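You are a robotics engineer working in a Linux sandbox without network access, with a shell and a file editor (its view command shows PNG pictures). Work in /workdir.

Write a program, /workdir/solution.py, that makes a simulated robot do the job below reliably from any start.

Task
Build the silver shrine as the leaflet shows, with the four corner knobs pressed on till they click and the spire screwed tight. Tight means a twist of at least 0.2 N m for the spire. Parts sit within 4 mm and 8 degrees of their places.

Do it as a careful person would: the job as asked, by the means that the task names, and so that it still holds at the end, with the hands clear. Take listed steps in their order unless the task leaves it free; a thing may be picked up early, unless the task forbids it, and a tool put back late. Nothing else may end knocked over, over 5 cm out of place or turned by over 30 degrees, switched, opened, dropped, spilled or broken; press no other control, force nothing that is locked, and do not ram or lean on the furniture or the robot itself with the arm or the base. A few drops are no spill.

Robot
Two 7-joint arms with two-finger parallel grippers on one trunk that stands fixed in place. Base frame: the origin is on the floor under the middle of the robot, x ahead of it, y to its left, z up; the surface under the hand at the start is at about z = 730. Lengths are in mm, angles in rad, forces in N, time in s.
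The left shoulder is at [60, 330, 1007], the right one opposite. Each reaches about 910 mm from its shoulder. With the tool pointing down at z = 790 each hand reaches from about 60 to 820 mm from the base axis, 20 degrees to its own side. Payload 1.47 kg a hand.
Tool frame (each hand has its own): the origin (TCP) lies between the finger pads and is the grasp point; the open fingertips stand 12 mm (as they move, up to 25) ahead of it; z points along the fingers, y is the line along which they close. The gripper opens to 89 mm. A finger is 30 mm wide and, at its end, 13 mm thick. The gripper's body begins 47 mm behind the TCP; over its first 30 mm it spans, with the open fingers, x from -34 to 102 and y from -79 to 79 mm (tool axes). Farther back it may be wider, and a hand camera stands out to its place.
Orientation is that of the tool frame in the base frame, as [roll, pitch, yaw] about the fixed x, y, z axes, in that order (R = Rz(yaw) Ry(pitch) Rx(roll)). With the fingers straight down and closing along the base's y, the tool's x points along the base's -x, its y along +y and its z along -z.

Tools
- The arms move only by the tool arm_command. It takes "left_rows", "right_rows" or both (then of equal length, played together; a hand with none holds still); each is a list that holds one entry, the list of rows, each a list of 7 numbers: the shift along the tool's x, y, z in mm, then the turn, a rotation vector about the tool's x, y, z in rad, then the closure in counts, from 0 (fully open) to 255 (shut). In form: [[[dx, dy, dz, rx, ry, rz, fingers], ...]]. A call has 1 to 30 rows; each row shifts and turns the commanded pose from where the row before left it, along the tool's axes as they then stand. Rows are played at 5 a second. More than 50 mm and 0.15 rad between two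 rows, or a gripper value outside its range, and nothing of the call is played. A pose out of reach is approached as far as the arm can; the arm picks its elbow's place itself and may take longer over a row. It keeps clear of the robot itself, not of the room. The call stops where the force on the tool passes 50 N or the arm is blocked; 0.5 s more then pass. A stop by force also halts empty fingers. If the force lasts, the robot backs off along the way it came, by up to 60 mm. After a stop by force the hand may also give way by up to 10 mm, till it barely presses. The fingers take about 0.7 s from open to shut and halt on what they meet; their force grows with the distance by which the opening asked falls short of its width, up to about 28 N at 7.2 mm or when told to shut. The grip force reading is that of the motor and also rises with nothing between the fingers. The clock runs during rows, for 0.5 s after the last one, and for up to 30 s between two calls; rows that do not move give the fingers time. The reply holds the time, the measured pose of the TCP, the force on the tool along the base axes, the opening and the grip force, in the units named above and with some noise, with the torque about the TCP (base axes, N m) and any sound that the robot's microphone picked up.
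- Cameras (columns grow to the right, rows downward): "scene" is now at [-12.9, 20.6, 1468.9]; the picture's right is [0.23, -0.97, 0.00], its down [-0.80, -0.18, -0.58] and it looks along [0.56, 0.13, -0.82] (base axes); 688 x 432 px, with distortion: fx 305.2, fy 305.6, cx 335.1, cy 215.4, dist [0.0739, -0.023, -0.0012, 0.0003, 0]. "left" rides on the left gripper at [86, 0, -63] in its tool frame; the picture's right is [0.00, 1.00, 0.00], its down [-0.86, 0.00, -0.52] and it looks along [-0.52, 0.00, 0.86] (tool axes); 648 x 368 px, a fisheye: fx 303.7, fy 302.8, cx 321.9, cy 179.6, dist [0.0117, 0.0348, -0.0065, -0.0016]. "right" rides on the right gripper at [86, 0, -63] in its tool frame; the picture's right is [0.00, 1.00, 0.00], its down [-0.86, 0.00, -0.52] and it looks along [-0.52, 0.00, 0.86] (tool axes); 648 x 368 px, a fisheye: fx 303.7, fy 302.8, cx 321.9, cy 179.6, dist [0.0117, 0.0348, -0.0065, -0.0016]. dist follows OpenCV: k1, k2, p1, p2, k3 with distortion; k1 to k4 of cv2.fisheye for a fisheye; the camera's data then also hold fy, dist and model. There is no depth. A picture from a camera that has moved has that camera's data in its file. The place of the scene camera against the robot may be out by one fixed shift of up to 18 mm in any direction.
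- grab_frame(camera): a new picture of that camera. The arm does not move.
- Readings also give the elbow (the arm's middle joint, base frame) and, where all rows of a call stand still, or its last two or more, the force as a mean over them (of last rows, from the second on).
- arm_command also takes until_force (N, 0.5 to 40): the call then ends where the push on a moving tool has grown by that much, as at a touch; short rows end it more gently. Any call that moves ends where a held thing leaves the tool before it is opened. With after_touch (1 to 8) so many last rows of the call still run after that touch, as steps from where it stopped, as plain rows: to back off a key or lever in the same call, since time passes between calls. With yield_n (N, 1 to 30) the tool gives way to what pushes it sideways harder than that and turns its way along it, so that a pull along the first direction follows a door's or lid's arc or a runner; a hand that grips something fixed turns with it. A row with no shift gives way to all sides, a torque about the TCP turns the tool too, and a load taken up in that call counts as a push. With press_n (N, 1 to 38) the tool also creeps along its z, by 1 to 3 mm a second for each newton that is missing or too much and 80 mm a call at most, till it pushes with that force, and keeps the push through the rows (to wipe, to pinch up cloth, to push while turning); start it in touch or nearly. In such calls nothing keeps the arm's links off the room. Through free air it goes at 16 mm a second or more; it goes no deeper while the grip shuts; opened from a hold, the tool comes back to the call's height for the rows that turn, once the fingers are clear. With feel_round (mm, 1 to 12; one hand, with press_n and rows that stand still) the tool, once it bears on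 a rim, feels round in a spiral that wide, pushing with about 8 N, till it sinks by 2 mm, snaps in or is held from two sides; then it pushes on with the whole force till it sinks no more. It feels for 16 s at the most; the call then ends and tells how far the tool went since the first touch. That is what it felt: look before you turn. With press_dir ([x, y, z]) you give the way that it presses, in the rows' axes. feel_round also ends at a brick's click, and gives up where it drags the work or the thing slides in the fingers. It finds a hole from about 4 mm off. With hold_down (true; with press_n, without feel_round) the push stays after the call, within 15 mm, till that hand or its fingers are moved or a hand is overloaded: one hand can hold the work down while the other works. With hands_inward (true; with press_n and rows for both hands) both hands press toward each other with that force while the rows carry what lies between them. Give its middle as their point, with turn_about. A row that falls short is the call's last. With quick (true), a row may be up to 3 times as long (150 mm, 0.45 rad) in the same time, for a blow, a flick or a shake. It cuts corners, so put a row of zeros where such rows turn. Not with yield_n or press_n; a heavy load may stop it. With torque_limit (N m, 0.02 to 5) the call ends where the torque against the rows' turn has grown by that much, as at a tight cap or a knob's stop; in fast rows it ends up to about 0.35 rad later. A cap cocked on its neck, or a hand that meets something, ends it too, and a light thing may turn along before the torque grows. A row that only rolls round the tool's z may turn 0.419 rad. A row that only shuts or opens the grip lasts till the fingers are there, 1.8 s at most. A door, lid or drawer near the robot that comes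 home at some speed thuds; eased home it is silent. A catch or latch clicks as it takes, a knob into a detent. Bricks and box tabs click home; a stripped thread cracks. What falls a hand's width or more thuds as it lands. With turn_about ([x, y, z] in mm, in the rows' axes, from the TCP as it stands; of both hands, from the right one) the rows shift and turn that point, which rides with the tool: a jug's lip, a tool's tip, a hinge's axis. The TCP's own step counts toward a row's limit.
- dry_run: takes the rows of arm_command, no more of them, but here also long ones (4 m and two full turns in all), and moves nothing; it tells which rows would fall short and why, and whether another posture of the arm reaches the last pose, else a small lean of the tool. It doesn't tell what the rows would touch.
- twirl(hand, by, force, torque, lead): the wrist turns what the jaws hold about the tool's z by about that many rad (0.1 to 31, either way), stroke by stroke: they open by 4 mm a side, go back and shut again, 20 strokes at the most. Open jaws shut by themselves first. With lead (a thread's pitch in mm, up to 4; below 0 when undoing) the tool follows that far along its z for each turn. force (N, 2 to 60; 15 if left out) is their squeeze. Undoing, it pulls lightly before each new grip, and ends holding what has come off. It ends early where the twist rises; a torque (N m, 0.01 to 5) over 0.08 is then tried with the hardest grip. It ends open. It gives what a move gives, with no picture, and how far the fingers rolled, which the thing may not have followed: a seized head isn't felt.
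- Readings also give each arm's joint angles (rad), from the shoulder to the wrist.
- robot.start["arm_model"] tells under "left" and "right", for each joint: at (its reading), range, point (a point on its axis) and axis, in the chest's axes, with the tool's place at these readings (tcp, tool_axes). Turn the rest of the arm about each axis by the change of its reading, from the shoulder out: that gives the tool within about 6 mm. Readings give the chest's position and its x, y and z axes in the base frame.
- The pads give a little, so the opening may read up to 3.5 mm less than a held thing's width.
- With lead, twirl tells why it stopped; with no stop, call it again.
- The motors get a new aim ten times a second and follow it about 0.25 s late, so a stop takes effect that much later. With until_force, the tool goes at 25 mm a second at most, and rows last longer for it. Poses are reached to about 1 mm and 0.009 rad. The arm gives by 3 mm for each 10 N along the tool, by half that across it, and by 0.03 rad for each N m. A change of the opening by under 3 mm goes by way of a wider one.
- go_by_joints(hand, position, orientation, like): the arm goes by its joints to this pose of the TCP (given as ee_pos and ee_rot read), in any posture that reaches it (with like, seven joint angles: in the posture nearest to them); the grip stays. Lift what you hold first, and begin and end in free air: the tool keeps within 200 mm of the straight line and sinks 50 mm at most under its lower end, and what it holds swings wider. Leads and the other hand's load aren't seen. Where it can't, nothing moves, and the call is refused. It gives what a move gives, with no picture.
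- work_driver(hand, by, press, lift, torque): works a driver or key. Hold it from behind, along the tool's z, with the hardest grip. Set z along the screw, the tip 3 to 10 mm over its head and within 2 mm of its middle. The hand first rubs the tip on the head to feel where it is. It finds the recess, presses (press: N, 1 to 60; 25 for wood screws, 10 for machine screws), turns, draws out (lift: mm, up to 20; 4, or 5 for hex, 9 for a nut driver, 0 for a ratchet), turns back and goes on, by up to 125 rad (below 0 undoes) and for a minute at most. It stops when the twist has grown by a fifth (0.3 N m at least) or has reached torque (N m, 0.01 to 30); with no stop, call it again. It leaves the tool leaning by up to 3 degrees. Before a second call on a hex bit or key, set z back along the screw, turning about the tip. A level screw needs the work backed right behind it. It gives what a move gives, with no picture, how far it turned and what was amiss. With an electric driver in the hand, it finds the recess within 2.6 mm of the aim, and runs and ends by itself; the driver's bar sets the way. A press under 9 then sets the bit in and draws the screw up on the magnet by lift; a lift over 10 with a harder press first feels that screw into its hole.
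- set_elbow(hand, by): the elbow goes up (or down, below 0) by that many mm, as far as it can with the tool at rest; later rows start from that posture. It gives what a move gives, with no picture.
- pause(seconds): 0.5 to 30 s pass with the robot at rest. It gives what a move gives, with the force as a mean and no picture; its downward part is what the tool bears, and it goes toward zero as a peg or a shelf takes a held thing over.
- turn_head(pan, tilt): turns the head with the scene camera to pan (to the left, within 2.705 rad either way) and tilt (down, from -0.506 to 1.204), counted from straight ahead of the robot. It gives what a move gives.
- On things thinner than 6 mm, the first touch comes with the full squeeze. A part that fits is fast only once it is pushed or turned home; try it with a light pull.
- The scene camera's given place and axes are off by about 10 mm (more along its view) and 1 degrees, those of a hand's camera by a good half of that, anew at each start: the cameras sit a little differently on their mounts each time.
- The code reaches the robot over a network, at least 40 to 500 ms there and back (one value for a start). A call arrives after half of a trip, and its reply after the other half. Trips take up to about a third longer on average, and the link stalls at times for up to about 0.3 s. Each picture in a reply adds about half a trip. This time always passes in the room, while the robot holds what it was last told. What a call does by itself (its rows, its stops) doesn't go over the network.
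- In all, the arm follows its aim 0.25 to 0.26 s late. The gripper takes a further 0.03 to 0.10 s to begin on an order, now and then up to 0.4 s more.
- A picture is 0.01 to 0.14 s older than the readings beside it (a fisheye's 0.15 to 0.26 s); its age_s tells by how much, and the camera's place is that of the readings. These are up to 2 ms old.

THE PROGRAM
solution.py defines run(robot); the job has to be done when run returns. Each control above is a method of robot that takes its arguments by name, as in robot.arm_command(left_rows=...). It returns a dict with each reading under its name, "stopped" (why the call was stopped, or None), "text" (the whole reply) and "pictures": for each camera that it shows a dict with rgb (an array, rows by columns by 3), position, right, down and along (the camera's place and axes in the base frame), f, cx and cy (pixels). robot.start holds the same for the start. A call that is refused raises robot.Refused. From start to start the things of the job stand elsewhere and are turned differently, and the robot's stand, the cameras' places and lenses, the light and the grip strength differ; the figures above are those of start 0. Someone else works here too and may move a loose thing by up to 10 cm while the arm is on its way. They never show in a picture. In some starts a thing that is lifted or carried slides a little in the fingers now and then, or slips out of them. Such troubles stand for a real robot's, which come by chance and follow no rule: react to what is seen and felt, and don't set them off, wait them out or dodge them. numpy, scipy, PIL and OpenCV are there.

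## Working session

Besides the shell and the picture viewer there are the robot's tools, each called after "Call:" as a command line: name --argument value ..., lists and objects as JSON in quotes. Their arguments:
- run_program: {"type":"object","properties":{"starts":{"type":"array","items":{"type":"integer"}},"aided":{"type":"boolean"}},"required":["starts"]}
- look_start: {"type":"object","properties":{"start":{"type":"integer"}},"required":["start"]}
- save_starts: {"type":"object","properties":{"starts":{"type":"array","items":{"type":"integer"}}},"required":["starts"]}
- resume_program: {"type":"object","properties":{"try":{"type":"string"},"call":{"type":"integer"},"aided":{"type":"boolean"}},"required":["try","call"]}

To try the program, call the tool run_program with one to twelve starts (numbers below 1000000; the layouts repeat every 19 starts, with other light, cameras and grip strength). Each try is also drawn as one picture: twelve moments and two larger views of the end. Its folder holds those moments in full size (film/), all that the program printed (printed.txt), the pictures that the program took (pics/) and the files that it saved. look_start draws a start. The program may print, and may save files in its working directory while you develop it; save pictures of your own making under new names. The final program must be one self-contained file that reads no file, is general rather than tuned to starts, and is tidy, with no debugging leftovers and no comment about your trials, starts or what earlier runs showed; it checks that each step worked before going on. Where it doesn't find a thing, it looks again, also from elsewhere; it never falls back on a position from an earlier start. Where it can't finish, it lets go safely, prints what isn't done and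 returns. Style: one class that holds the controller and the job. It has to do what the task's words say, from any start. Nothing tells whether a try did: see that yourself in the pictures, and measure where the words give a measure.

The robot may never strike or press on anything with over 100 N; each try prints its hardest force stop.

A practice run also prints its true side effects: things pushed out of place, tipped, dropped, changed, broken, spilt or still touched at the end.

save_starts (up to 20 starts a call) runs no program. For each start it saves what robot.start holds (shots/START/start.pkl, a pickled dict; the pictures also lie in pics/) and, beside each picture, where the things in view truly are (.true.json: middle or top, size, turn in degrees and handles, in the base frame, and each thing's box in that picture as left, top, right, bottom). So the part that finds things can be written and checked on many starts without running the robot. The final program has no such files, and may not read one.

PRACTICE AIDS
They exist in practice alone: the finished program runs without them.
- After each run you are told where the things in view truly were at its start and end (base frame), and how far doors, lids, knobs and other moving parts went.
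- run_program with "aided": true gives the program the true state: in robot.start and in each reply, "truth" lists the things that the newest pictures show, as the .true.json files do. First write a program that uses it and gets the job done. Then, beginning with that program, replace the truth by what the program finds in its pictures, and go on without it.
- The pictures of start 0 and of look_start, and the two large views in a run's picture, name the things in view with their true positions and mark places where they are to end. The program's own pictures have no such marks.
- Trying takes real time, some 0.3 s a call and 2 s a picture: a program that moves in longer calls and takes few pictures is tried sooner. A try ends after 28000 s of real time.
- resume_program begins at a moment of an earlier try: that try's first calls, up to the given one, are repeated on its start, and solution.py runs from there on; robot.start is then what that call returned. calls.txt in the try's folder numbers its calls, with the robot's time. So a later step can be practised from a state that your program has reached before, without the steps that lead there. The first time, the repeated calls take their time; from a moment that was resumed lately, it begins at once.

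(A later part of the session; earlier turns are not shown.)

```bash
cd /workdir; for s in 114 115 117; do echo == $s; grep -n "PLAN spire" -A22 runs/028_start$s/log.txt | cut -c1-260 | head -30; done; grep -h "twirl" runs/028_start1{19,22,23,27}/log.txt | cut -c1-250
```

```text
== 114
118:992 1547s PLAN spire left cost 0.3 lean 0.00 spare 18 [618 435 745] t0 -> [0. 0.]  cpu 202 real 2279
119-1002 1569s   inspect p149 True 0.30 [0.31 0.32 0.27] moved [-0.1 -0.1 -0. ] t0 
120-1018 1589s   glance p150 True 0.30 [ 0.4 -0.1 -0.1] yaw -0.1
121-1024 1597s HEARD pop, pop
122-1024 1597s   sink True [ 0.4  0.5 -0.1] calls 6 w 25.8 held 
123-1026 1599s TROUBLE the canopy cannot be held
124-1030 1605s HEARD pop
125-1031 1607s HEARD thud
126-1048 1634s examine p153 spire loose 0.34 [616 434 745] t0 moved [-0.1  0.1  0. ] 
127:1048 1634s PLAN spire left cost 0.3 lean 0.00 spare 18 [616 434 745] t0 -> [0. 0.]  cpu 212 real 2387
128-1058 1651s   inspect p156 True 0.28 [0.27 0.29 0.28] moved [-0.1  0.1  0. ] t0 
129-1074 1671s   glance p157 False 0.16 [ 2.2 -0.7 -0. ] yaw 0.6
130-1081 1680s   track p159 True 0.21 [0.22 0.20] [4.3 6.8] yaw 2.7 TRUE [ 2.1 -9.6 -7.1] t7
131-1084 1688s   track p160 True 0.23 [0.28 0.17 0.24] [-0.3  2.6] yaw -1.9 TRUE [ 1.8 -7.  -7.1] t7
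132-1087 1696s   sink False [0.5 0.4 8.6] calls 1 w 25.3 held 
133-1096 1707s   track p162 True 0.23 [0.27 0.19] [-0.8  0.8] yaw -0.6 TRUE [ 0.  -7.3 -7.1] t7
134-1099 1714s   sink False [ 1.1 -0.7  8.7] calls 1 w 25.3 held 
135-1108 1725s   track p164 True 0.23 [0.27 0.19] [-0.3 -0.1] yaw -0.0 TRUE [-0.3 -6.3 -7.1] t7
136-1111 1733s   sink False [0.3 0.1 8.7] calls 1 w 25.3 held 
137-1112 1734s TROUBLE the spire did not go into its place
138-1132 1766s examine p167 spire loose 0.32 [614 433 745] t0 moved [-1.3 -0.2  0.3] 
139:1132 1766s PLAN spire left cost 0.4 lean 0.00 spare 18 [614 433 745] t0 -> [0. 0.]  cpu 226 real 2536
140-1142 1788s   inspect p170 True 0.28 [0.29 0.31 0.25] moved [-0.2  0.1 -0. ] t0 
141-1156 1808s   glance p171 True 0.13 [-0.1 -1.3  0.4] yaw 0.1
142-1157 1810s   sink False [ 0.8 -0.2  8.9] calls 1 w 25.8 held 
143-1166 1821s   track p173 True 0.23 [0.26 0.19] [-0.1  0.3] yaw 0.0 TRUE [-0.4 -6.7 -7.1] t7
144-1169 1828s   sink False [ 0.5 -1.   8.8] calls 1 w 25.8 held 
145-1178 1839s   track p175 True 0.23 [0.26 0.19] [-0.   0.2] yaw -0.0 TRUE [-0.4 -6.5 -7.1] t7
146-1181 1846s   sink False [0.8 0.7 8.4] calls 1 w 25.8 held 
147-1182 1848s TROUBLE the spire did not go into its place
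== 115
115:973 1534s PLAN spire left cost 2.6 lean 0.00 spare 18 [553 543 730] t0 -> STATION  cpu 203 real 2312
116-985 1559s   inspect p135 True 0.31 [0.27 0.38 0.29] moved [ 0.2  0.4 -0. ] t0 
117-1003 1584s   sink True [-0.1 -1.6 -1.1] calls 6 w 23.7 held 
118-1018 1605s examine p138 spire loose 0.34 [523 451 745] t0 moved [1.4 0.5 1.1] 
119:1018 1605s PLAN spire left cost 0.3 lean 0.00 spare 18 [523 451 745] t0 -> [0. 0.]  cpu 210 real 2374
120-1028 1623s   inspect p141 True 0.29 [0.31 0.32 0.26] moved [-0.2  0.3 -0. ] t0 
121-1044 1644s   glance p142 True 0.24 [ 0.  -0.1 -0.1] yaw 0.1
122-1050 1652s HEARD pop
123-1050 1652s   sink True [-0.3  0.2 -0.2] calls 6 w 25.6 held 
124-1058 1732s twirl ; fingers rolled: 17.0; strokes: 7
125-1059 1732s REFUSED twirl the controller broke the call off; the robot may have moved
126-1062 1787s HEARD pop
127-1062 1787s STOP arm_command stopped in row 6 (left hand): the force on the tool passed its limit at 50 N (the readings are from after the stop); the commanded pose is n
128-1068 1800s HEARD pop
129-1069 1803s HEARD pop
130-1069 1803s STOP arm_command stopped in row 11 (left hand): the force on the tool passed its limit at 80 N (the readings are from after the stop); the commanded pose is 
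131-1073 1807s STOP arm_command stopped in row 4 (left hand): the force on the tool passed its limit at 63 N (the readings are from after the stop); the commanded pose is n
132-1077 1812s STOP arm_command stopped in row 4 (left hand): the force on the tool passed its limit at 52 N (the readings are from after the stop); the commanded pose is n
133-1081 1816s STOP arm_command stopped in row 5 (left hand): the force on the tool passed its limit at 71 N (the readings are from after the stop); the commanded pose is n
134-1103 1846s changed p146 4 [[610.0, 488.0, 752.0], [625.0, 410.0, 752.0], [592.0, 383.0, 773.0], [577.0, 560.0, 745.0]]
135-1113 1865s examine p149 spire lost 0.11 [523 451 745] t0 moved [-87.  -36.9  14.2] 
136-1122 1885s examine p152 spire lost 0.10 [523 451 745] t0 moved [-102.    41.1   14.2] 
137-1132 1906s examine p155 spire lost 0.15 [523 451 745] t0 moved [-69.   68.1  -6.8] 
138-1142 1928s examine p158 spire lost 0.02 [523 451 745] t0 moved [0. 0. 0.] 
139-1155 1952s found p162 spire [353 549 781] t157;
140-1166 1980s examine p165 spire lost 0.08 [353 549 781] t157 moved [0. 0. 0.] 
141-1166 1980s TROUBLE the spire was not found
== 117
118:1025 1955s PLAN spire right cost 0.4 lean 0.00 spare 18 [573 124 745] t0 -> [0. 0.]  cpu 231 real 2580
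119-1039 1996s   inspect p148 True 0.26 [0.21 0.30 0.26] moved [ 0.3 -0.3 -0. ] t0 
120-1052 2018s   glance p149 True 0.37 [ 0.8  0.  -0.1] yaw -0.1
121-1058 2027s   sink True [ 0.3  0.2 -0.1] calls 6 w 25.6 held 
122-1066 2110s twirl fingers rolled: 17.0; strokes: 7
123-1067 2128s HEARD pop, pop
124-1067 2128s STOP twirl it has come off its thread and is still held
125-1067 2128s twirl heard: pop, pop; fingers rolled: 1.047; strokes: 2; stopped: it has come off its thread and is still held
126-1068 2128s REFUSED twirl the controller broke the call off; the robot may have moved
127-1074 2187s HEARD pop
128-1075 2190s HEARD pop
129-1075 2190s STOP arm_command stopped in row 12 (right hand): the force on the tool passed its limit at 72 N (the readings are from after the stop); the commanded pose is
130-1079 2196s STOP arm_command stopped in row 5 (right hand): the force on the tool passed its limit at 67 N (the readings are from after the stop); the commanded pose is 
131-1083 2202s STOP arm_command stopped in row 4 (right hand): the force on the tool passed its limit at 62 N (the readings are from after the stop); the commanded pose is 
132-1087 2207s STOP arm_command stopped in row 5 (right hand): the force on the tool passed its limit at 50 N (the readings are from after the stop); the commanded pose is 
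133-1091 2214s STOP arm_command stopped in row 4 (right hand): the force on the tool passed its limit at 50 N (the readings are from after the stop); the commanded pose is 
134-1095 2219s STOP arm_command stopped in row 3 (right hand): the held thing left the tool; the commanded pose is now the measured one
135-1124 2281s changed p153 4 [[525.0, 191.0, 752.0], [273.0, -58.0, 780.0], [456.0, -112.0, 773.0], [624.0, -49.0, 759.0]]
136-1136 2311s examine p156 spire lost 0.12 [573 123 745] t0 moved [ 48.4 -67.7  14.2] 
137-1150 2347s examine p159 spire lost 0.17 [573 123 745] t0 moved [300.4 181.3 -13.8] 
138-1164 2378s examine p162 spire lost 0.05 [573 123 745] t0 moved [117.4 235.3  -6.8] 
139-1178 2408s examine p165 spire lost 0.10 [573 123 745] t0 moved [0. 0. 0.] 
140-1193 2441s found p169 spire [538 199 764] t129;
1548 2560s twirl ]; fingers rolled: 17.0; strokes: 7
1549 2621s twirl ]; fingers rolled: 17.0; strokes: 7
1550 2646s STOP twirl the twist at the wrist rose to the torque asked for
1550 2646s twirl ]; fingers rolled: 3.002; strokes: 3; stopped: the twist at the wrist rose to the torque asked for
1276 2128s twirl ; fingers rolled: 17.0; strokes: 7
1277 2191s twirl ; fingers rolled: 17.0; strokes: 7
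1278 2268s STOP twirl the twist at the wrist rose to the torque asked for
1278 2268s twirl ; fingers rolled: 13.491; strokes: 8; stopped: the twist at the wrist rose to the torque asked for
1051 1602s twirl ; fingers rolled: 17.0; strokes: 7
1052 1663s twirl ; fingers rolled: 17.0; strokes: 6
1053 1698s STOP twirl the twist at the wrist rose to the torque asked for
1053 1698s twirl ; fingers rolled: 3.822; strokes: 4; stopped: the twist at the wrist rose to the torque asked for
1154 2085s twirl ; fingers rolled: 17.0; strokes: 7
1155 2148s twirl ; fingers rolled: 17.0; strokes: 6
1156 2184s STOP twirl the twist at the wrist rose to the torque asked for
1156 2184s twirl ; fingers rolled: 4.067; strokes: 4; stopped: the twist at the wrist rose to the torque asked for
```

```bash
cd /workdir; grep -h "HEARD" runs/028_start*/log.txt | awk '{$1="";$2=""; print}' | sort | uniq -c | sort -rn | head; grep -h "STOP\|REFUSED" runs/028_start*/log.txt | awk '{$1="";$2=""; print}' | sed 's/[0-9.]\+/N/g' | sort | uniq -c | sort -rn | head -20; ls runs/028_start115 | grep -v "^p[0-9]\|snap"; tail -12 runs/028_start115/calls.txt | cut -c1-220; grep -n twirl runs/028_start11{5,7}/calls.txt | cut -c1-300
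```

```text
     39   HEARD snap
     13   HEARD pop
     10   HEARD thud
      5   HEARD pop, pop
      2   HEARD thud, thud, thud
      2   HEARD snap, snap
      1   HEARD thud, thud, thud, thud
     10   REFUSED go_by_joints it found no way there; nothing moved
      9   STOP arm_command stopped in row N (left hand): the held thing left the tool; the commanded pose is now the measured one
      6   STOP go_by_joints stopped (left hand): the held thing left the tool; the commanded pose is now the measured one
      6   STOP arm_command stopped in row N (right hand): the force on the tool passed its limit at N N (the readings are from after the stop); the commanded pose is
      5   STOP arm_command stopped in row N (right hand): the held thing left the tool; the commanded pose is now the measured one
      5   STOP arm_command stopped in row N (left hand): the force on the tool passed its limit at N N (the readings are from after the stop); the commanded pose is n
      4   STOP twirl the twist at the wrist rose to the torque asked for
      4   STOP go_by_joints stopped (right hand): the held thing left the tool; the commanded pose is now the measured one
      2   REFUSED twirl the controller broke the call off; the robot may have moved
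      1   STOP twirl it has come off its thread and is still held
      1   STOP arm_command stopped in row N (left hand): the force on the tool passed its limit at N N (the readings are from after the stop); the commanded pose is
      1   STOP arm_command stopped in row N (left hand): it sank and bears again, or is held from two sides; the commanded pose is now the measured one
calls.txt
film
film.png
log.txt
pics
printed.txt
solution.py
1156 1968.9 s arm_command
1157 1970.1 s pause
1158 1970.3 s grab_frame
1159 1971.4 s arm_command
1160 1974.4 s go_by_joints
1161 1975.5 s pause
1162 1975.7 s grab_frame
1163 1978.8 s go_by_joints
1164 1980.0 s pause
1165 1980.2 s grab_frame
1166 1985.7 s arm_command
1167 1991.0 s go_by_joints
runs/028_start115/calls.txt:1058:1058 1732.4 s twirl
runs/028_start117/calls.txt:1066:1066 2109.5 s twirl
runs/028_start117/calls.txt:1067:1067 2128.1 s twirl
```

```bash
cd /workdir; grep -n "PLAN dome" -A12 runs/028_start126/log.txt | cut -c1-170 | head -14; echo; awk '$1>=415 && $1<=520' runs/028_start122/log.txt | cut -c1-170 | head -16; echo; grep -h "left the tool" -A2 runs/028_start*/log.txt | cut -c1-150 | grep -v "^--" | awk '{ if ($3=="STOP") printf "%s %s %s | ", $1,$4,$7; else printf "%s ; ", substr($0,index($0,$3),70); if (NR%3==0) print ""}'
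```

```text
125:1053 1630s PLAN dome left cost 0.8 lean 0.00 spare 18 [606 321 745] t0 -> [0. 0.]  cpu 245 real 2508
126-1063 1653s   inspect p146 True 0.37 [0.37 0.39 0.34] moved [-0.   0.1  0. ] t0 TRUE [-0.3  0.4  0.1] t0
127-1074 1670s HEARD thud
128-1074 1670s STOP arm_command stopped in row 6 (left hand): the held thing left the tool; the commanded pose is now the measured one
129-1074 1670s TROUBLE the left hand was stopped on its way: stopped in row 6 (left hand): the held thing left the tool; the commanded pose is now the measured one
130-1102 1717s changed p150 4 [[649.0, 332.0, 752.0], [619.0, 302.0, 780.0]]
131-1112 1731s examine p153 dome lost 0.17 [606 321 745] t0 moved [-43.5 -10.4  14.1] TRUE [-2.3  7.4 -8.9] t77
132-1122 1752s examine p156 dome loose 0.38 [604 333 770] t77 moved [-11.1  11.4  -5.1] TRUE [ 0.1 -0.8 -0.1] t77
133:1122 1752s PLAN dome left cost 6.6 lean 0.90 spare 18 [604 333 770] t77 -> [0. 0.]  cpu 262 real 2623
134-1133 1772s   inspect p159 True 0.30 [0.43 0.46 0.17] moved [-0.2  0.4  0.5] t79 TRUE [ 0.1 -0.4 -0. ] t77
135-1145 1788s STOP arm_command stopped in row 2 (left hand): the held thing left the tool; the commanded pose is now the measured one
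136-1145 1788s TROUBLE the dome did not come up
137-1174 1831s changed p163 4 [[628.0, 362.0, 738.0]]
138-1186 1849s examine p166 dome loose 0.35 [591 348 779] t125 moved [-22.1 -22.6  29.1] TRUE [0.1 0.2 1.1] t125

415 666s   track p66 True 0.36 [0.36] [-0.   0.2] yaw 0.0 TRUE [-0.1  0.6 -0.1] t0
415 666s PLAN pillar right cost 0.4 lean 0.00 spare 18 [ 672 -102  765] t0 -> [ 75. -52.]  cpu 194 real 1216
425 686s   inspect p68 True 0.28 [0.23 0.32] moved [ 0.3 -0.1 -0. ] t0 TRUE [-0.1  0.8 -0. ] t0
441 706s   glance p69 True 0.26 [ 0.2 -0.1 -0.2] yaw -0.1
449 719s   sink False [ 1.4  0.8 18.9] calls 8 w 6.0 held TRUE [-0.8  0.1 18.8] t0
462 735s   track p71 True 0.32 [0.33 0.30] [-0.1 -0.3] yaw -0.0 TRUE [-0.1  0.2 -0.1] t0
465 742s   sink False [-0.1  0.8 33.6] calls 1 w 6.0 held TRUE [ 2.6  0.2 18.5] t3
478 758s   track p73 True 0.32 [0.34 0.31] [ 0.  -0.1] yaw -0.0 TRUE [-0.   0.2 -0.1] t0
481 765s   sink False [ 0.8 -0.6 33.5] calls 1 w 6.0 held TRUE [ 4.6 -0.1 18.5] t4
482 766s TROUBLE the pillar did not go into its place
503 798s examine p76 pillar loose 0.33 [668 -88 776] t101 moved [-10.6  67.9 -88.7] TRUE [-0.3  0.3 -0.4] t102
503 798s PLAN pillar right cost 2.8 lean 1.57 spare 18 [668 -88 776] t101 -> [-75.  52.] HANDOVER cpu 260 real 1549
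514 845s   inspect p79 True 0.29 [0.34 0.20 0.33] moved [-0.2 -0.1 -0.5] t102 TRUE [-0.5  0.3 -0.7] t102

153 arm_command row | TROUBLE the left hand was stopped on its way: stopped in row 3 (left h ; changed p36 2 [[588.0, 331.0, 752.0]] ; 
examine p39 seat lost 0.05 [532 317 761] t0 moved [-56.2 -13.8  16. ]  ; 1366 go_by_joints hand): | changed p200 4 [[594.0, 124.0, 759.0], [651.0, 133.0, 738.0], [255.0,  ; 
examine p203 spire loose 0.24 [589 129 760] t101 moved [15.4  0.9 -2.9 ; 578 arm_command row | TROUBLE the left hand was stopped on its way: stopped in row 4 (left h ; 
changed p85 4 [] ; examine p88 canopy loose 0.32 [311 288 745] t0 moved [1.2 4.6 0. ] TRU ; 1095 arm_command row | 
changed p153 4 [[525.0, 191.0, 752.0], [273.0, -58.0, 780.0], [456.0,  ; examine p156 spire lost 0.12 [573 123 745] t0 moved [ 48.4 -67.7  14.2 ; 119 arm_command row | 
changed p31 1 [[607.0, -68.0, 787.0], [769.0, -104.0, 745.0]] ; examine p34 arch lost 0.04 [683 -92 765] t0 moved [ 75.3 -24.7  15.5]  ; 183 go_by_joints hand): | 
TROUBLE the right hand was stopped on its way: stopped (right hand): t ; changed p47 4 [[727.0, -104.0, 780.0], [601.0, -101.0, 780.0]] ; examine p50 arch loose 0.41 [691 -93 773] t115 moved [ -4.1   0.7 -23. ; 
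113 arm_command row | changed p30 1 [] ; examine p33 arch loose 0.33 [682   8 765] t0 moved [-0.4  0.5 -0.2] TR ; 
721 arm_command row | TROUBLE the left hand was stopped on its way: stopped in row 5 (left h ; changed p102 4 [] ; 
examine p105 canopy loose 0.28 [482 280 745] t0 moved [-2.3  1.5  0. ] ; 293 go_by_joints hand): | TROUBLE the left hand was stopped on its way: stopped (left hand): the ; 
294 arm_command row | changed p52 2 [[409.0, 230.0, 766.0], [619.0, 167.0, 759.0], [460.0, 2 ; examine p55 vase loose 0.44 [415 243 757] t93 moved [-2.5  7.7 -9.7] T ; 
513 go_by_joints hand): | TROUBLE the left hand was stopped on its way: stopped (left hand): the ; changed p78 2 [[502.0, 119.0, 759.0], [505.0, -100.0, 836.0]] ; 
examine p81 pillar loose 0.38 [509  99 754] t89 moved [-2.9 34.3 -4.5] ; 1445 go_by_joints hand): | 1446 arm_command row | 
changed p207 4 [[502.0, -169.0, 759.0], [499.0, -193.0, 780.0], [523.0 ; examine p210 knob loose 0.33 [ 499 -166  754] t90 moved [ 9.8 -3.9 -5. ; 1712 go_by_joints hand): | 
TROUBLE the left hand was stopped on its way: stopped (left hand): the ; changed p242 4 [[385.0, -124.0, 773.0], [388.0, -112.0, 766.0], [403.0 ; examine p245 knob loose 0.29 [389 -95 773] t88 moved [ 1.2 14.8  1. ]  ; 
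1936 go_by_joints hand): | changed p270 4 [[361.0, -172.0, 759.0], [379.0, -295.0, 738.0], [358.0 ; examine p273 knob loose 0.25 [ 357 -178  758] t105 moved [ 0.7  7.9 -5 ; 
1074 arm_command row | TROUBLE the left hand was stopped on its way: stopped in row 6 (left h ; changed p150 4 [[649.0, 332.0, 752.0], [619.0, 302.0, 780.0]] ; 
examine p153 dome lost 0.17 [606 321 745] t0 moved [-43.5 -10.4  14.1] ; 1145 arm_command row | TROUBLE the dome did not come up ; 
changed p163 4 [[628.0, 362.0, 738.0]] ; 1296 arm_command row | arm_command ; stopped in row 2 (left hand): the held thing left the to ; 
sink True [-1.2  0.5 44. ] calls 11 w 5.8 held TRUE [-10.3   0.7   1.6 ; track p183 True 0.40 [0.40] [-0.2 -0. ] yaw -0.0 TRUE [ 0.1  0.  -0.1] ; 1339 arm_command row | 
TROUBLE the spire did not come up ; changed p193 4 [] ; 413 arm_command row | 
changed p64 2 [] ; examine p67 railing loose 0.44 [ 343 -244  765] t0 moved [ 0.5 -0.3  1 ; 481 go_by_joints hand): | 
TROUBLE the right hand was stopped on its way: stopped (right hand): t ; changed p71 2 [[577.0, 1.0, 766.0], [304.0, -131.0, 759.0], [517.0, -1 ; examine p74 pillar loose 0.28 [549 -11 755] t76 moved [21.2  8.2  2. ] ; 
1150 go_by_joints hand): | TROUBLE the left hand was stopped on its way: stopped (left hand): the ; changed p207 4 [[346.0, -20.0, 752.0], [436.0, -38.0, 752.0], [436.0,  ; 
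examine p210 knob lost 0.02 [331 -15 745] t0 moved [-14.6   5.    8. ] ; 1915 arm_command row | examine p380 knob loose 0.24 [ 475 -177  745] t0 moved [ -4.   -1.1 -2 ; 
PLAN knob right cost 2.8 lean 0.00 spare 8 [ 475 -177  745] t0 -> [75. ; 2301 go_by_joints hand): | TROUBLE the right hand was stopped on its way: stopped (right hand): t ; 
changed p468 4 [[487.0, -179.0, 752.0], [457.0, -176.0, 759.0], [553.0 ; examine p471 knob lost 0.11 [ 472 -178  745] t0 moved [-15.    1.6   8 ; 
```

```bash
cd /workdir; grep -n "HEARD.*pop" -B2 -A3 runs/028_start1{14,15,17,26,05,19,22,23,24,27,28}/log.txt | cut -c14-150 | grep -v "examine\|track\|inspect\|changed" | head -60; grep -h "  sink" runs/028_start*/log.txt | grep -v "True \[[-0-9. ]* -\?[01]\.[0-9 ]\]" | cut -c1-110 | head -70
```

```text
t114/log.txt-104-918 1426s   glance p134 True 0.23 [0.3 0.1 0.2] yaw 0.1
t114/log.txt:105:926 1439s HEARD pop, pop
t114/log.txt-106-927 1441s   sink True [ 0.6 -0.7 -0.3] calls 9 w 4.3 held TRUE [ 2.   0.5 -0.9] t0
t114/log.txt-107-928 1442s HEARD snap, snap

t114/log.txt-112-968 1506s   glance p142 True 0.24 [-0.1 -0.3 -0.1] yaw -0.2
t114/log.txt:113:973 1518s HEARD pop, pop
t114/log.txt-114-973 1518s   sink True [ 0.7 -0.8  0.8] calls 5 w 55.6 held TRUE [0.1 0.4 0.2] t0
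t114/log.txt-115-974 1519s HEARD snap, snap

t114/log.txt-120-1018 1589s   glance p150 True 0.30 [ 0.4 -0.1 -0.1] yaw -0.1
t114/log.txt:121:1024 1597s HEARD pop, pop
t114/log.txt-122-1024 1597s   sink True [ 0.4  0.5 -0.1] calls 6 w 25.8 held 
t114/log.txt-123-1026 1599s TROUBLE the canopy cannot be held
t114/log.txt:124:1030 1605s HEARD pop
t114/log.txt-125-1031 1607s HEARD thud
t114/log.txt-127-1048 1634s PLAN spire left cost 0.3 lean 0.00 spare 18 [616 434 745] t0 -> [0. 0.]  cpu 212 real 2387

t114/log.txt:161:1308 2048s HEARD pop
t114/log.txt-162-1309 2050s   sink True [ 2.  -0.7 -0.6] calls 7 w 25.2 held 
t114/log.txt-163-1311 2052s TROUBLE the canopy cannot be held

t115/log.txt-90-806 1272s   glance p112 True 0.27 [ 0.5  0.6 -0.1] yaw -0.2
t115/log.txt-91-814 1285s HEARD snap
t115/log.txt:92:815 1287s HEARD pop
t115/log.txt-93-815 1287s   sink True [ 0.6 -0.4 -0.5] calls 9 w 17.9 held 
t115/log.txt-94-816 1288s HEARD snap

t115/log.txt-98-852 1344s   glance p116 True 0.26 [0.3 0.4 0.1] yaw 0.0
t115/log.txt:99:858 1354s HEARD pop
t115/log.txt-100-858 1354s   sink True [1.8 0.1 0.4] calls 6 w 3.9 held TRUE [0.6 0.2 0.1] t0
t115/log.txt-101-861 1359s HEARD snap

t115/log.txt-121-1044 1644s   glance p142 True 0.24 [ 0.  -0.1 -0.1] yaw 0.1
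t115/log.txt:122:1050 1652s HEARD pop
t115/log.txt-123-1050 1652s   sink True [-0.3  0.2 -0.2] calls 6 w 25.6 held 
t115/log.txt-124-1058 1732s twirl ; fingers rolled: 17.0; strokes: 7
t115/log.txt-125-1059 1732s REFUSED twirl the controller broke the call off; the robot may have moved
t115/log.txt:126:1062 1787s HEARD pop
t115/log.txt-127-1062 1787s STOP arm_command stopped in row 6 (left hand): the force on the tool passed its limit at 50 N (the readings a
t115/log.txt:128:1068 1800s HEARD pop
t115/log.txt:129:1069 1803s HEARD pop
t115/log.txt-130-1069 1803s STOP arm_command stopped in row 11 (left hand): the force on the tool passed its limit at 80 N (the readings 
t115/log.txt-131-1073 1807s STOP arm_command stopped in row 4 (left hand): the force on the tool passed its limit at 63 N (the readings a
t115/log.txt-132-1077 1812s STOP arm_command stopped in row 4 (left hand): the force on the tool passed its limit at 52 N (the readings a

t117/log.txt-121-1058 2027s   sink True [ 0.3  0.2 -0.1] calls 6 w 25.6 held 
t117/log.txt-122-1066 2110s twirl fingers rolled: 17.0; strokes: 7
t117/log.txt:123:1067 2128s HEARD pop, pop
t117/log.txt-124-1067 2128s STOP twirl it has come off its thread and is still held
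t117/log.txt-125-1067 2128s twirl heard: pop, pop; fingers rolled: 1.047; strokes: 2; stopped: it has come off its thread and is still he
t117/log.txt-126-1068 2128s REFUSED twirl the controller broke the call off; the robot may have moved
t117/log.txt:127:1074 2187s HEARD pop
t117/log.txt:128:1075 2190s HEARD pop
t117/log.txt-129-1075 2190s STOP arm_command stopped in row 12 (right hand): the force on the tool passed its limit at 72 N (the readings
t117/log.txt-130-1079 2196s STOP arm_command stopped in row 5 (right hand): the force on the tool passed its limit at 67 N (the readings 
t117/log.txt-131-1083 2202s STOP arm_command stopped in row 4 (right hand): the force on the tool passed its limit at 62 N (the readings 

t126/log.txt-97-854 1334s   glance p119 True 0.21 [ 0.2  0.2 -0. ] yaw 0.1
t126/log.txt-98-860 1342s   sink True [-1.  -0.3 -1.9] calls 6 w 17.7 held 
905 1451s   sink False [0.2 0.5 3.6] calls 5 w 18.0 held 
926 1488s   sink True [-0.6  0.4  2.8] calls 5 w 18.0 held 
1181 1867s   sink False [ 0.1 -0.4 17.6] calls 1 w 25.6 held 
1193 1886s   sink False [ 0.1 -0.3 17.6] calls 1 w 25.6 held 
1205 1904s   sink False [-0.1 -0.1 19.7] calls 1 w 25.6 held 
1255 1977s   sink False [ 1.1 -0.1 16.3] calls 1 w 25.1 held 
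1267 1995s   sink False [ 0.1  0.9 15.9] calls 1 w 25.1 held 
1279 2014s   sink False [-0.5  0.5 15.4] calls 1 w 25.1 held 
1338 2103s   sink False [ 0.5  0.3 21.5] calls 1 w 25.5 held 
1350 2120s   sink False [-0.5  0.3 21.6] calls 1 w 25.5 held 
1362 2136s   sink False [-0.4  0.4 21.2] calls 1 w 25.5 held 
1087 1696s   sink False [0.5 0.4 8.6] calls 1 w 25.3 held 
1099 1714s   sink False [ 1.1 -0.7  8.7] calls 1 w 25.3 held 
1111 1733s   sink False [0.3 0.1 8.7] calls 1 w 25.3 held 
1157 1810s   sink False [ 0.8 -0.2  8.9] calls 1 w 25.8 held 
1169 1828s   sink False [ 0.5 -1.   8.8] calls 1 w 25.8 held 
1181 1846s   sink False [0.8 0.7 8.4] calls 1 w 25.8 held 
1367 2142s   sink False [ 1.1 -0.3  9.2] calls 1 w 25.6 held 
1379 2161s   sink False [1.6 0.  9.2] calls 1 w 25.6 held 
1391 2179s   sink False [0.  1.1 9.3] calls 1 w 25.6 held 
1438 2255s   sink False [ 0.5 -0.1  8.8] calls 1 w 25.7 held 
1450 2272s   sink False [ 0.  -0.   8.8] calls 1 w 25.7 held 
127 264s   sink True [0.8 0.6 4.7] calls 7 w 4.3 held TRUE [-0.   0.9  4.8] t0
345 542s   sink True [0.9 0.1 3.1] calls 7 w 3.8 held TRUE [-0.7  0.2  4.1] t0
470 721s   sink True [0.4 0.4 2.4] calls 7 w 18.6 held TRUE [ 0.4 -0.6  2.3] t0
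603 914s   sink True [ 0.7  0.4 11.8] calls 8 w 48.2 held TRUE [ 0.3 -0.2  2.9] t0
688 1091s   sink False [ 0.4 -0.9 20.9] calls 1 w 18.1 held 
700 1111s   sink False [ 0.2 -0.3 21.1] calls 1 w 18.1 held 
712 1131s   sink False [ 0.6  0.5 22.6] calls 1 w 18.1 held 
776 1238s   sink True [ 0.3 -0.8  2.8] calls 7 w 17.7 held 
839 1348s   sink True [-0.2 -0.2  2.4] calls 4 w 17.9 held 
449 719s   sink False [ 1.4  0.8 18.9] calls 8 w 6.0 held TRUE [-0.8  0.1 18.8] t0
465 742s   sink False [-0.1  0.8 33.6] calls 1 w 6.0 held TRUE [ 2.6  0.2 18.5] t3
481 765s   sink False [ 0.8 -0.6 33.5] calls 1 w 6.0 held TRUE [ 4.6 -0.1 18.5] t4
802 1302s   sink True [ 1.  -0.3  3.9] calls 8 w 47.4 held TRUE [ 0.4 -0.6  3.6] t0
223 349s   sink True [0.  0.2 2.1] calls 7 w 44.7 held TRUE [-0.4 -0.4 -0.2] t3
592 944s   sink False [ 0.6 -0.5 14.2] calls 8 w 18.9 held TRUE [-0.7 -4.4 -1.1] t5
615 992s   sink True [-1.1 -4.5  9.6] calls 10 w 18.9 held TRUE [ 0.4 -2.8 -0.7] t3
700 1109s   sink True [0.8 0.7 3.6] calls 7 w 18.9 held TRUE [0.3 0.7 3.1] t0
792 1235s   sink False [-0.9  0.3 24.2] calls 9 w 6.0 held TRUE [ 0.8  1.2 24.7] t0
847 1347s   sink True [ 1.3 -0.8 12.1] calls 5 w 48.8 held TRUE [0.1 1.1 1.6] t0
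948 1545s   sink False [-0.7 -2.5  3.7] calls 6 w 18.2 held 
968 1576s   sink False [ 0.8 -0.3  3.8] calls 9 w 18.2 held 
989 1624s   sink False [ 0.9 -0.8  3.6] calls 10 w 18.2 held 
1051 1741s   sink False [ 0.7 -0.1 21.3] calls 1 w 17.9 held 
1063 1760s   sink False [ 0.4 -0.4 21.1] calls 1 w 17.9 held 
1075 1778s   sink False [ 0.1 -1.2 21.2] calls 1 w 17.9 held 
1135 1888s   sink False [ 0.9  0.  20.6] calls 1 w 18.0 held 
1147 1906s   sink False [ 0.   0.2 20.4] calls 1 w 17.7 held 
1159 1925s   sink False [-1.3  0.6 20.4] calls 1 w 17.7 held 
1228 2044s   sink False [-0.3 -0.5  7.3] calls 8 w 18.1 held 
1251 2099s   sink False [ 0.3 -1.3  6.7] calls 8 w 18.1 held 
1271 2144s   sink False [ 1.5 -1.6  6.7] calls 8 w 18.1 held 
1334 2252s   sink False [-0.2  0.5 24.1] calls 1 w 17.8 held 
1346 2271s   sink False [-0.5  0.  23.4] calls 1 w 17.8 held 
1358 2289s   sink False [ 0.4  0.  23.5] calls 1 w 17.8 held 
1418 2386s   sink False [1.6 2.1 3.8] calls 4 w 17.8 held 
1438 2417s   sink True [0.5 2.  3.5] calls 9 w 17.8 held 
1529 2568s   sink False [ 1.  -1.6  3.7] calls 8 w 18.1 held 
1551 2616s   sink True [-0.   2.   2.1] calls 10 w 18.1 held 
1622 2746s   sink False [ 0.6 -0.8  7.1] calls 8 w 18.2 held 
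1643 2794s   sink False [ 3.2 -1.   6.5] calls 9 w 18.2 held 
1664 2842s   sink False [ 1.6 -0.4  5.1] calls 9 w 18.2 held 
1796 3100s   sink False [ 0.8 -0.2  8.5] calls 8 w 18.1 held 
1817 3148s   sink False [0.6 0.4 8. ] calls 9 w 18.1 held 
1838 3197s   sink False [ 1.5 -1.7  6.6] calls 9 w 18.1 held 
1908 3331s   sink False [-0.  -1.3  3.8] calls 8 w 18.3 held 
2028 3568s   sink False [ 0.3 -1.3  9. ] calls 8 w 18.0 held 
2047 3598s   sink True [-0.3 -0.6  2.8] calls 7 w 18.0 held 
343 538s   sink True [-0.5  0.6  2.7] calls 7 w 4.0 held TRUE [-0.  -0.4  3.5] t0
```

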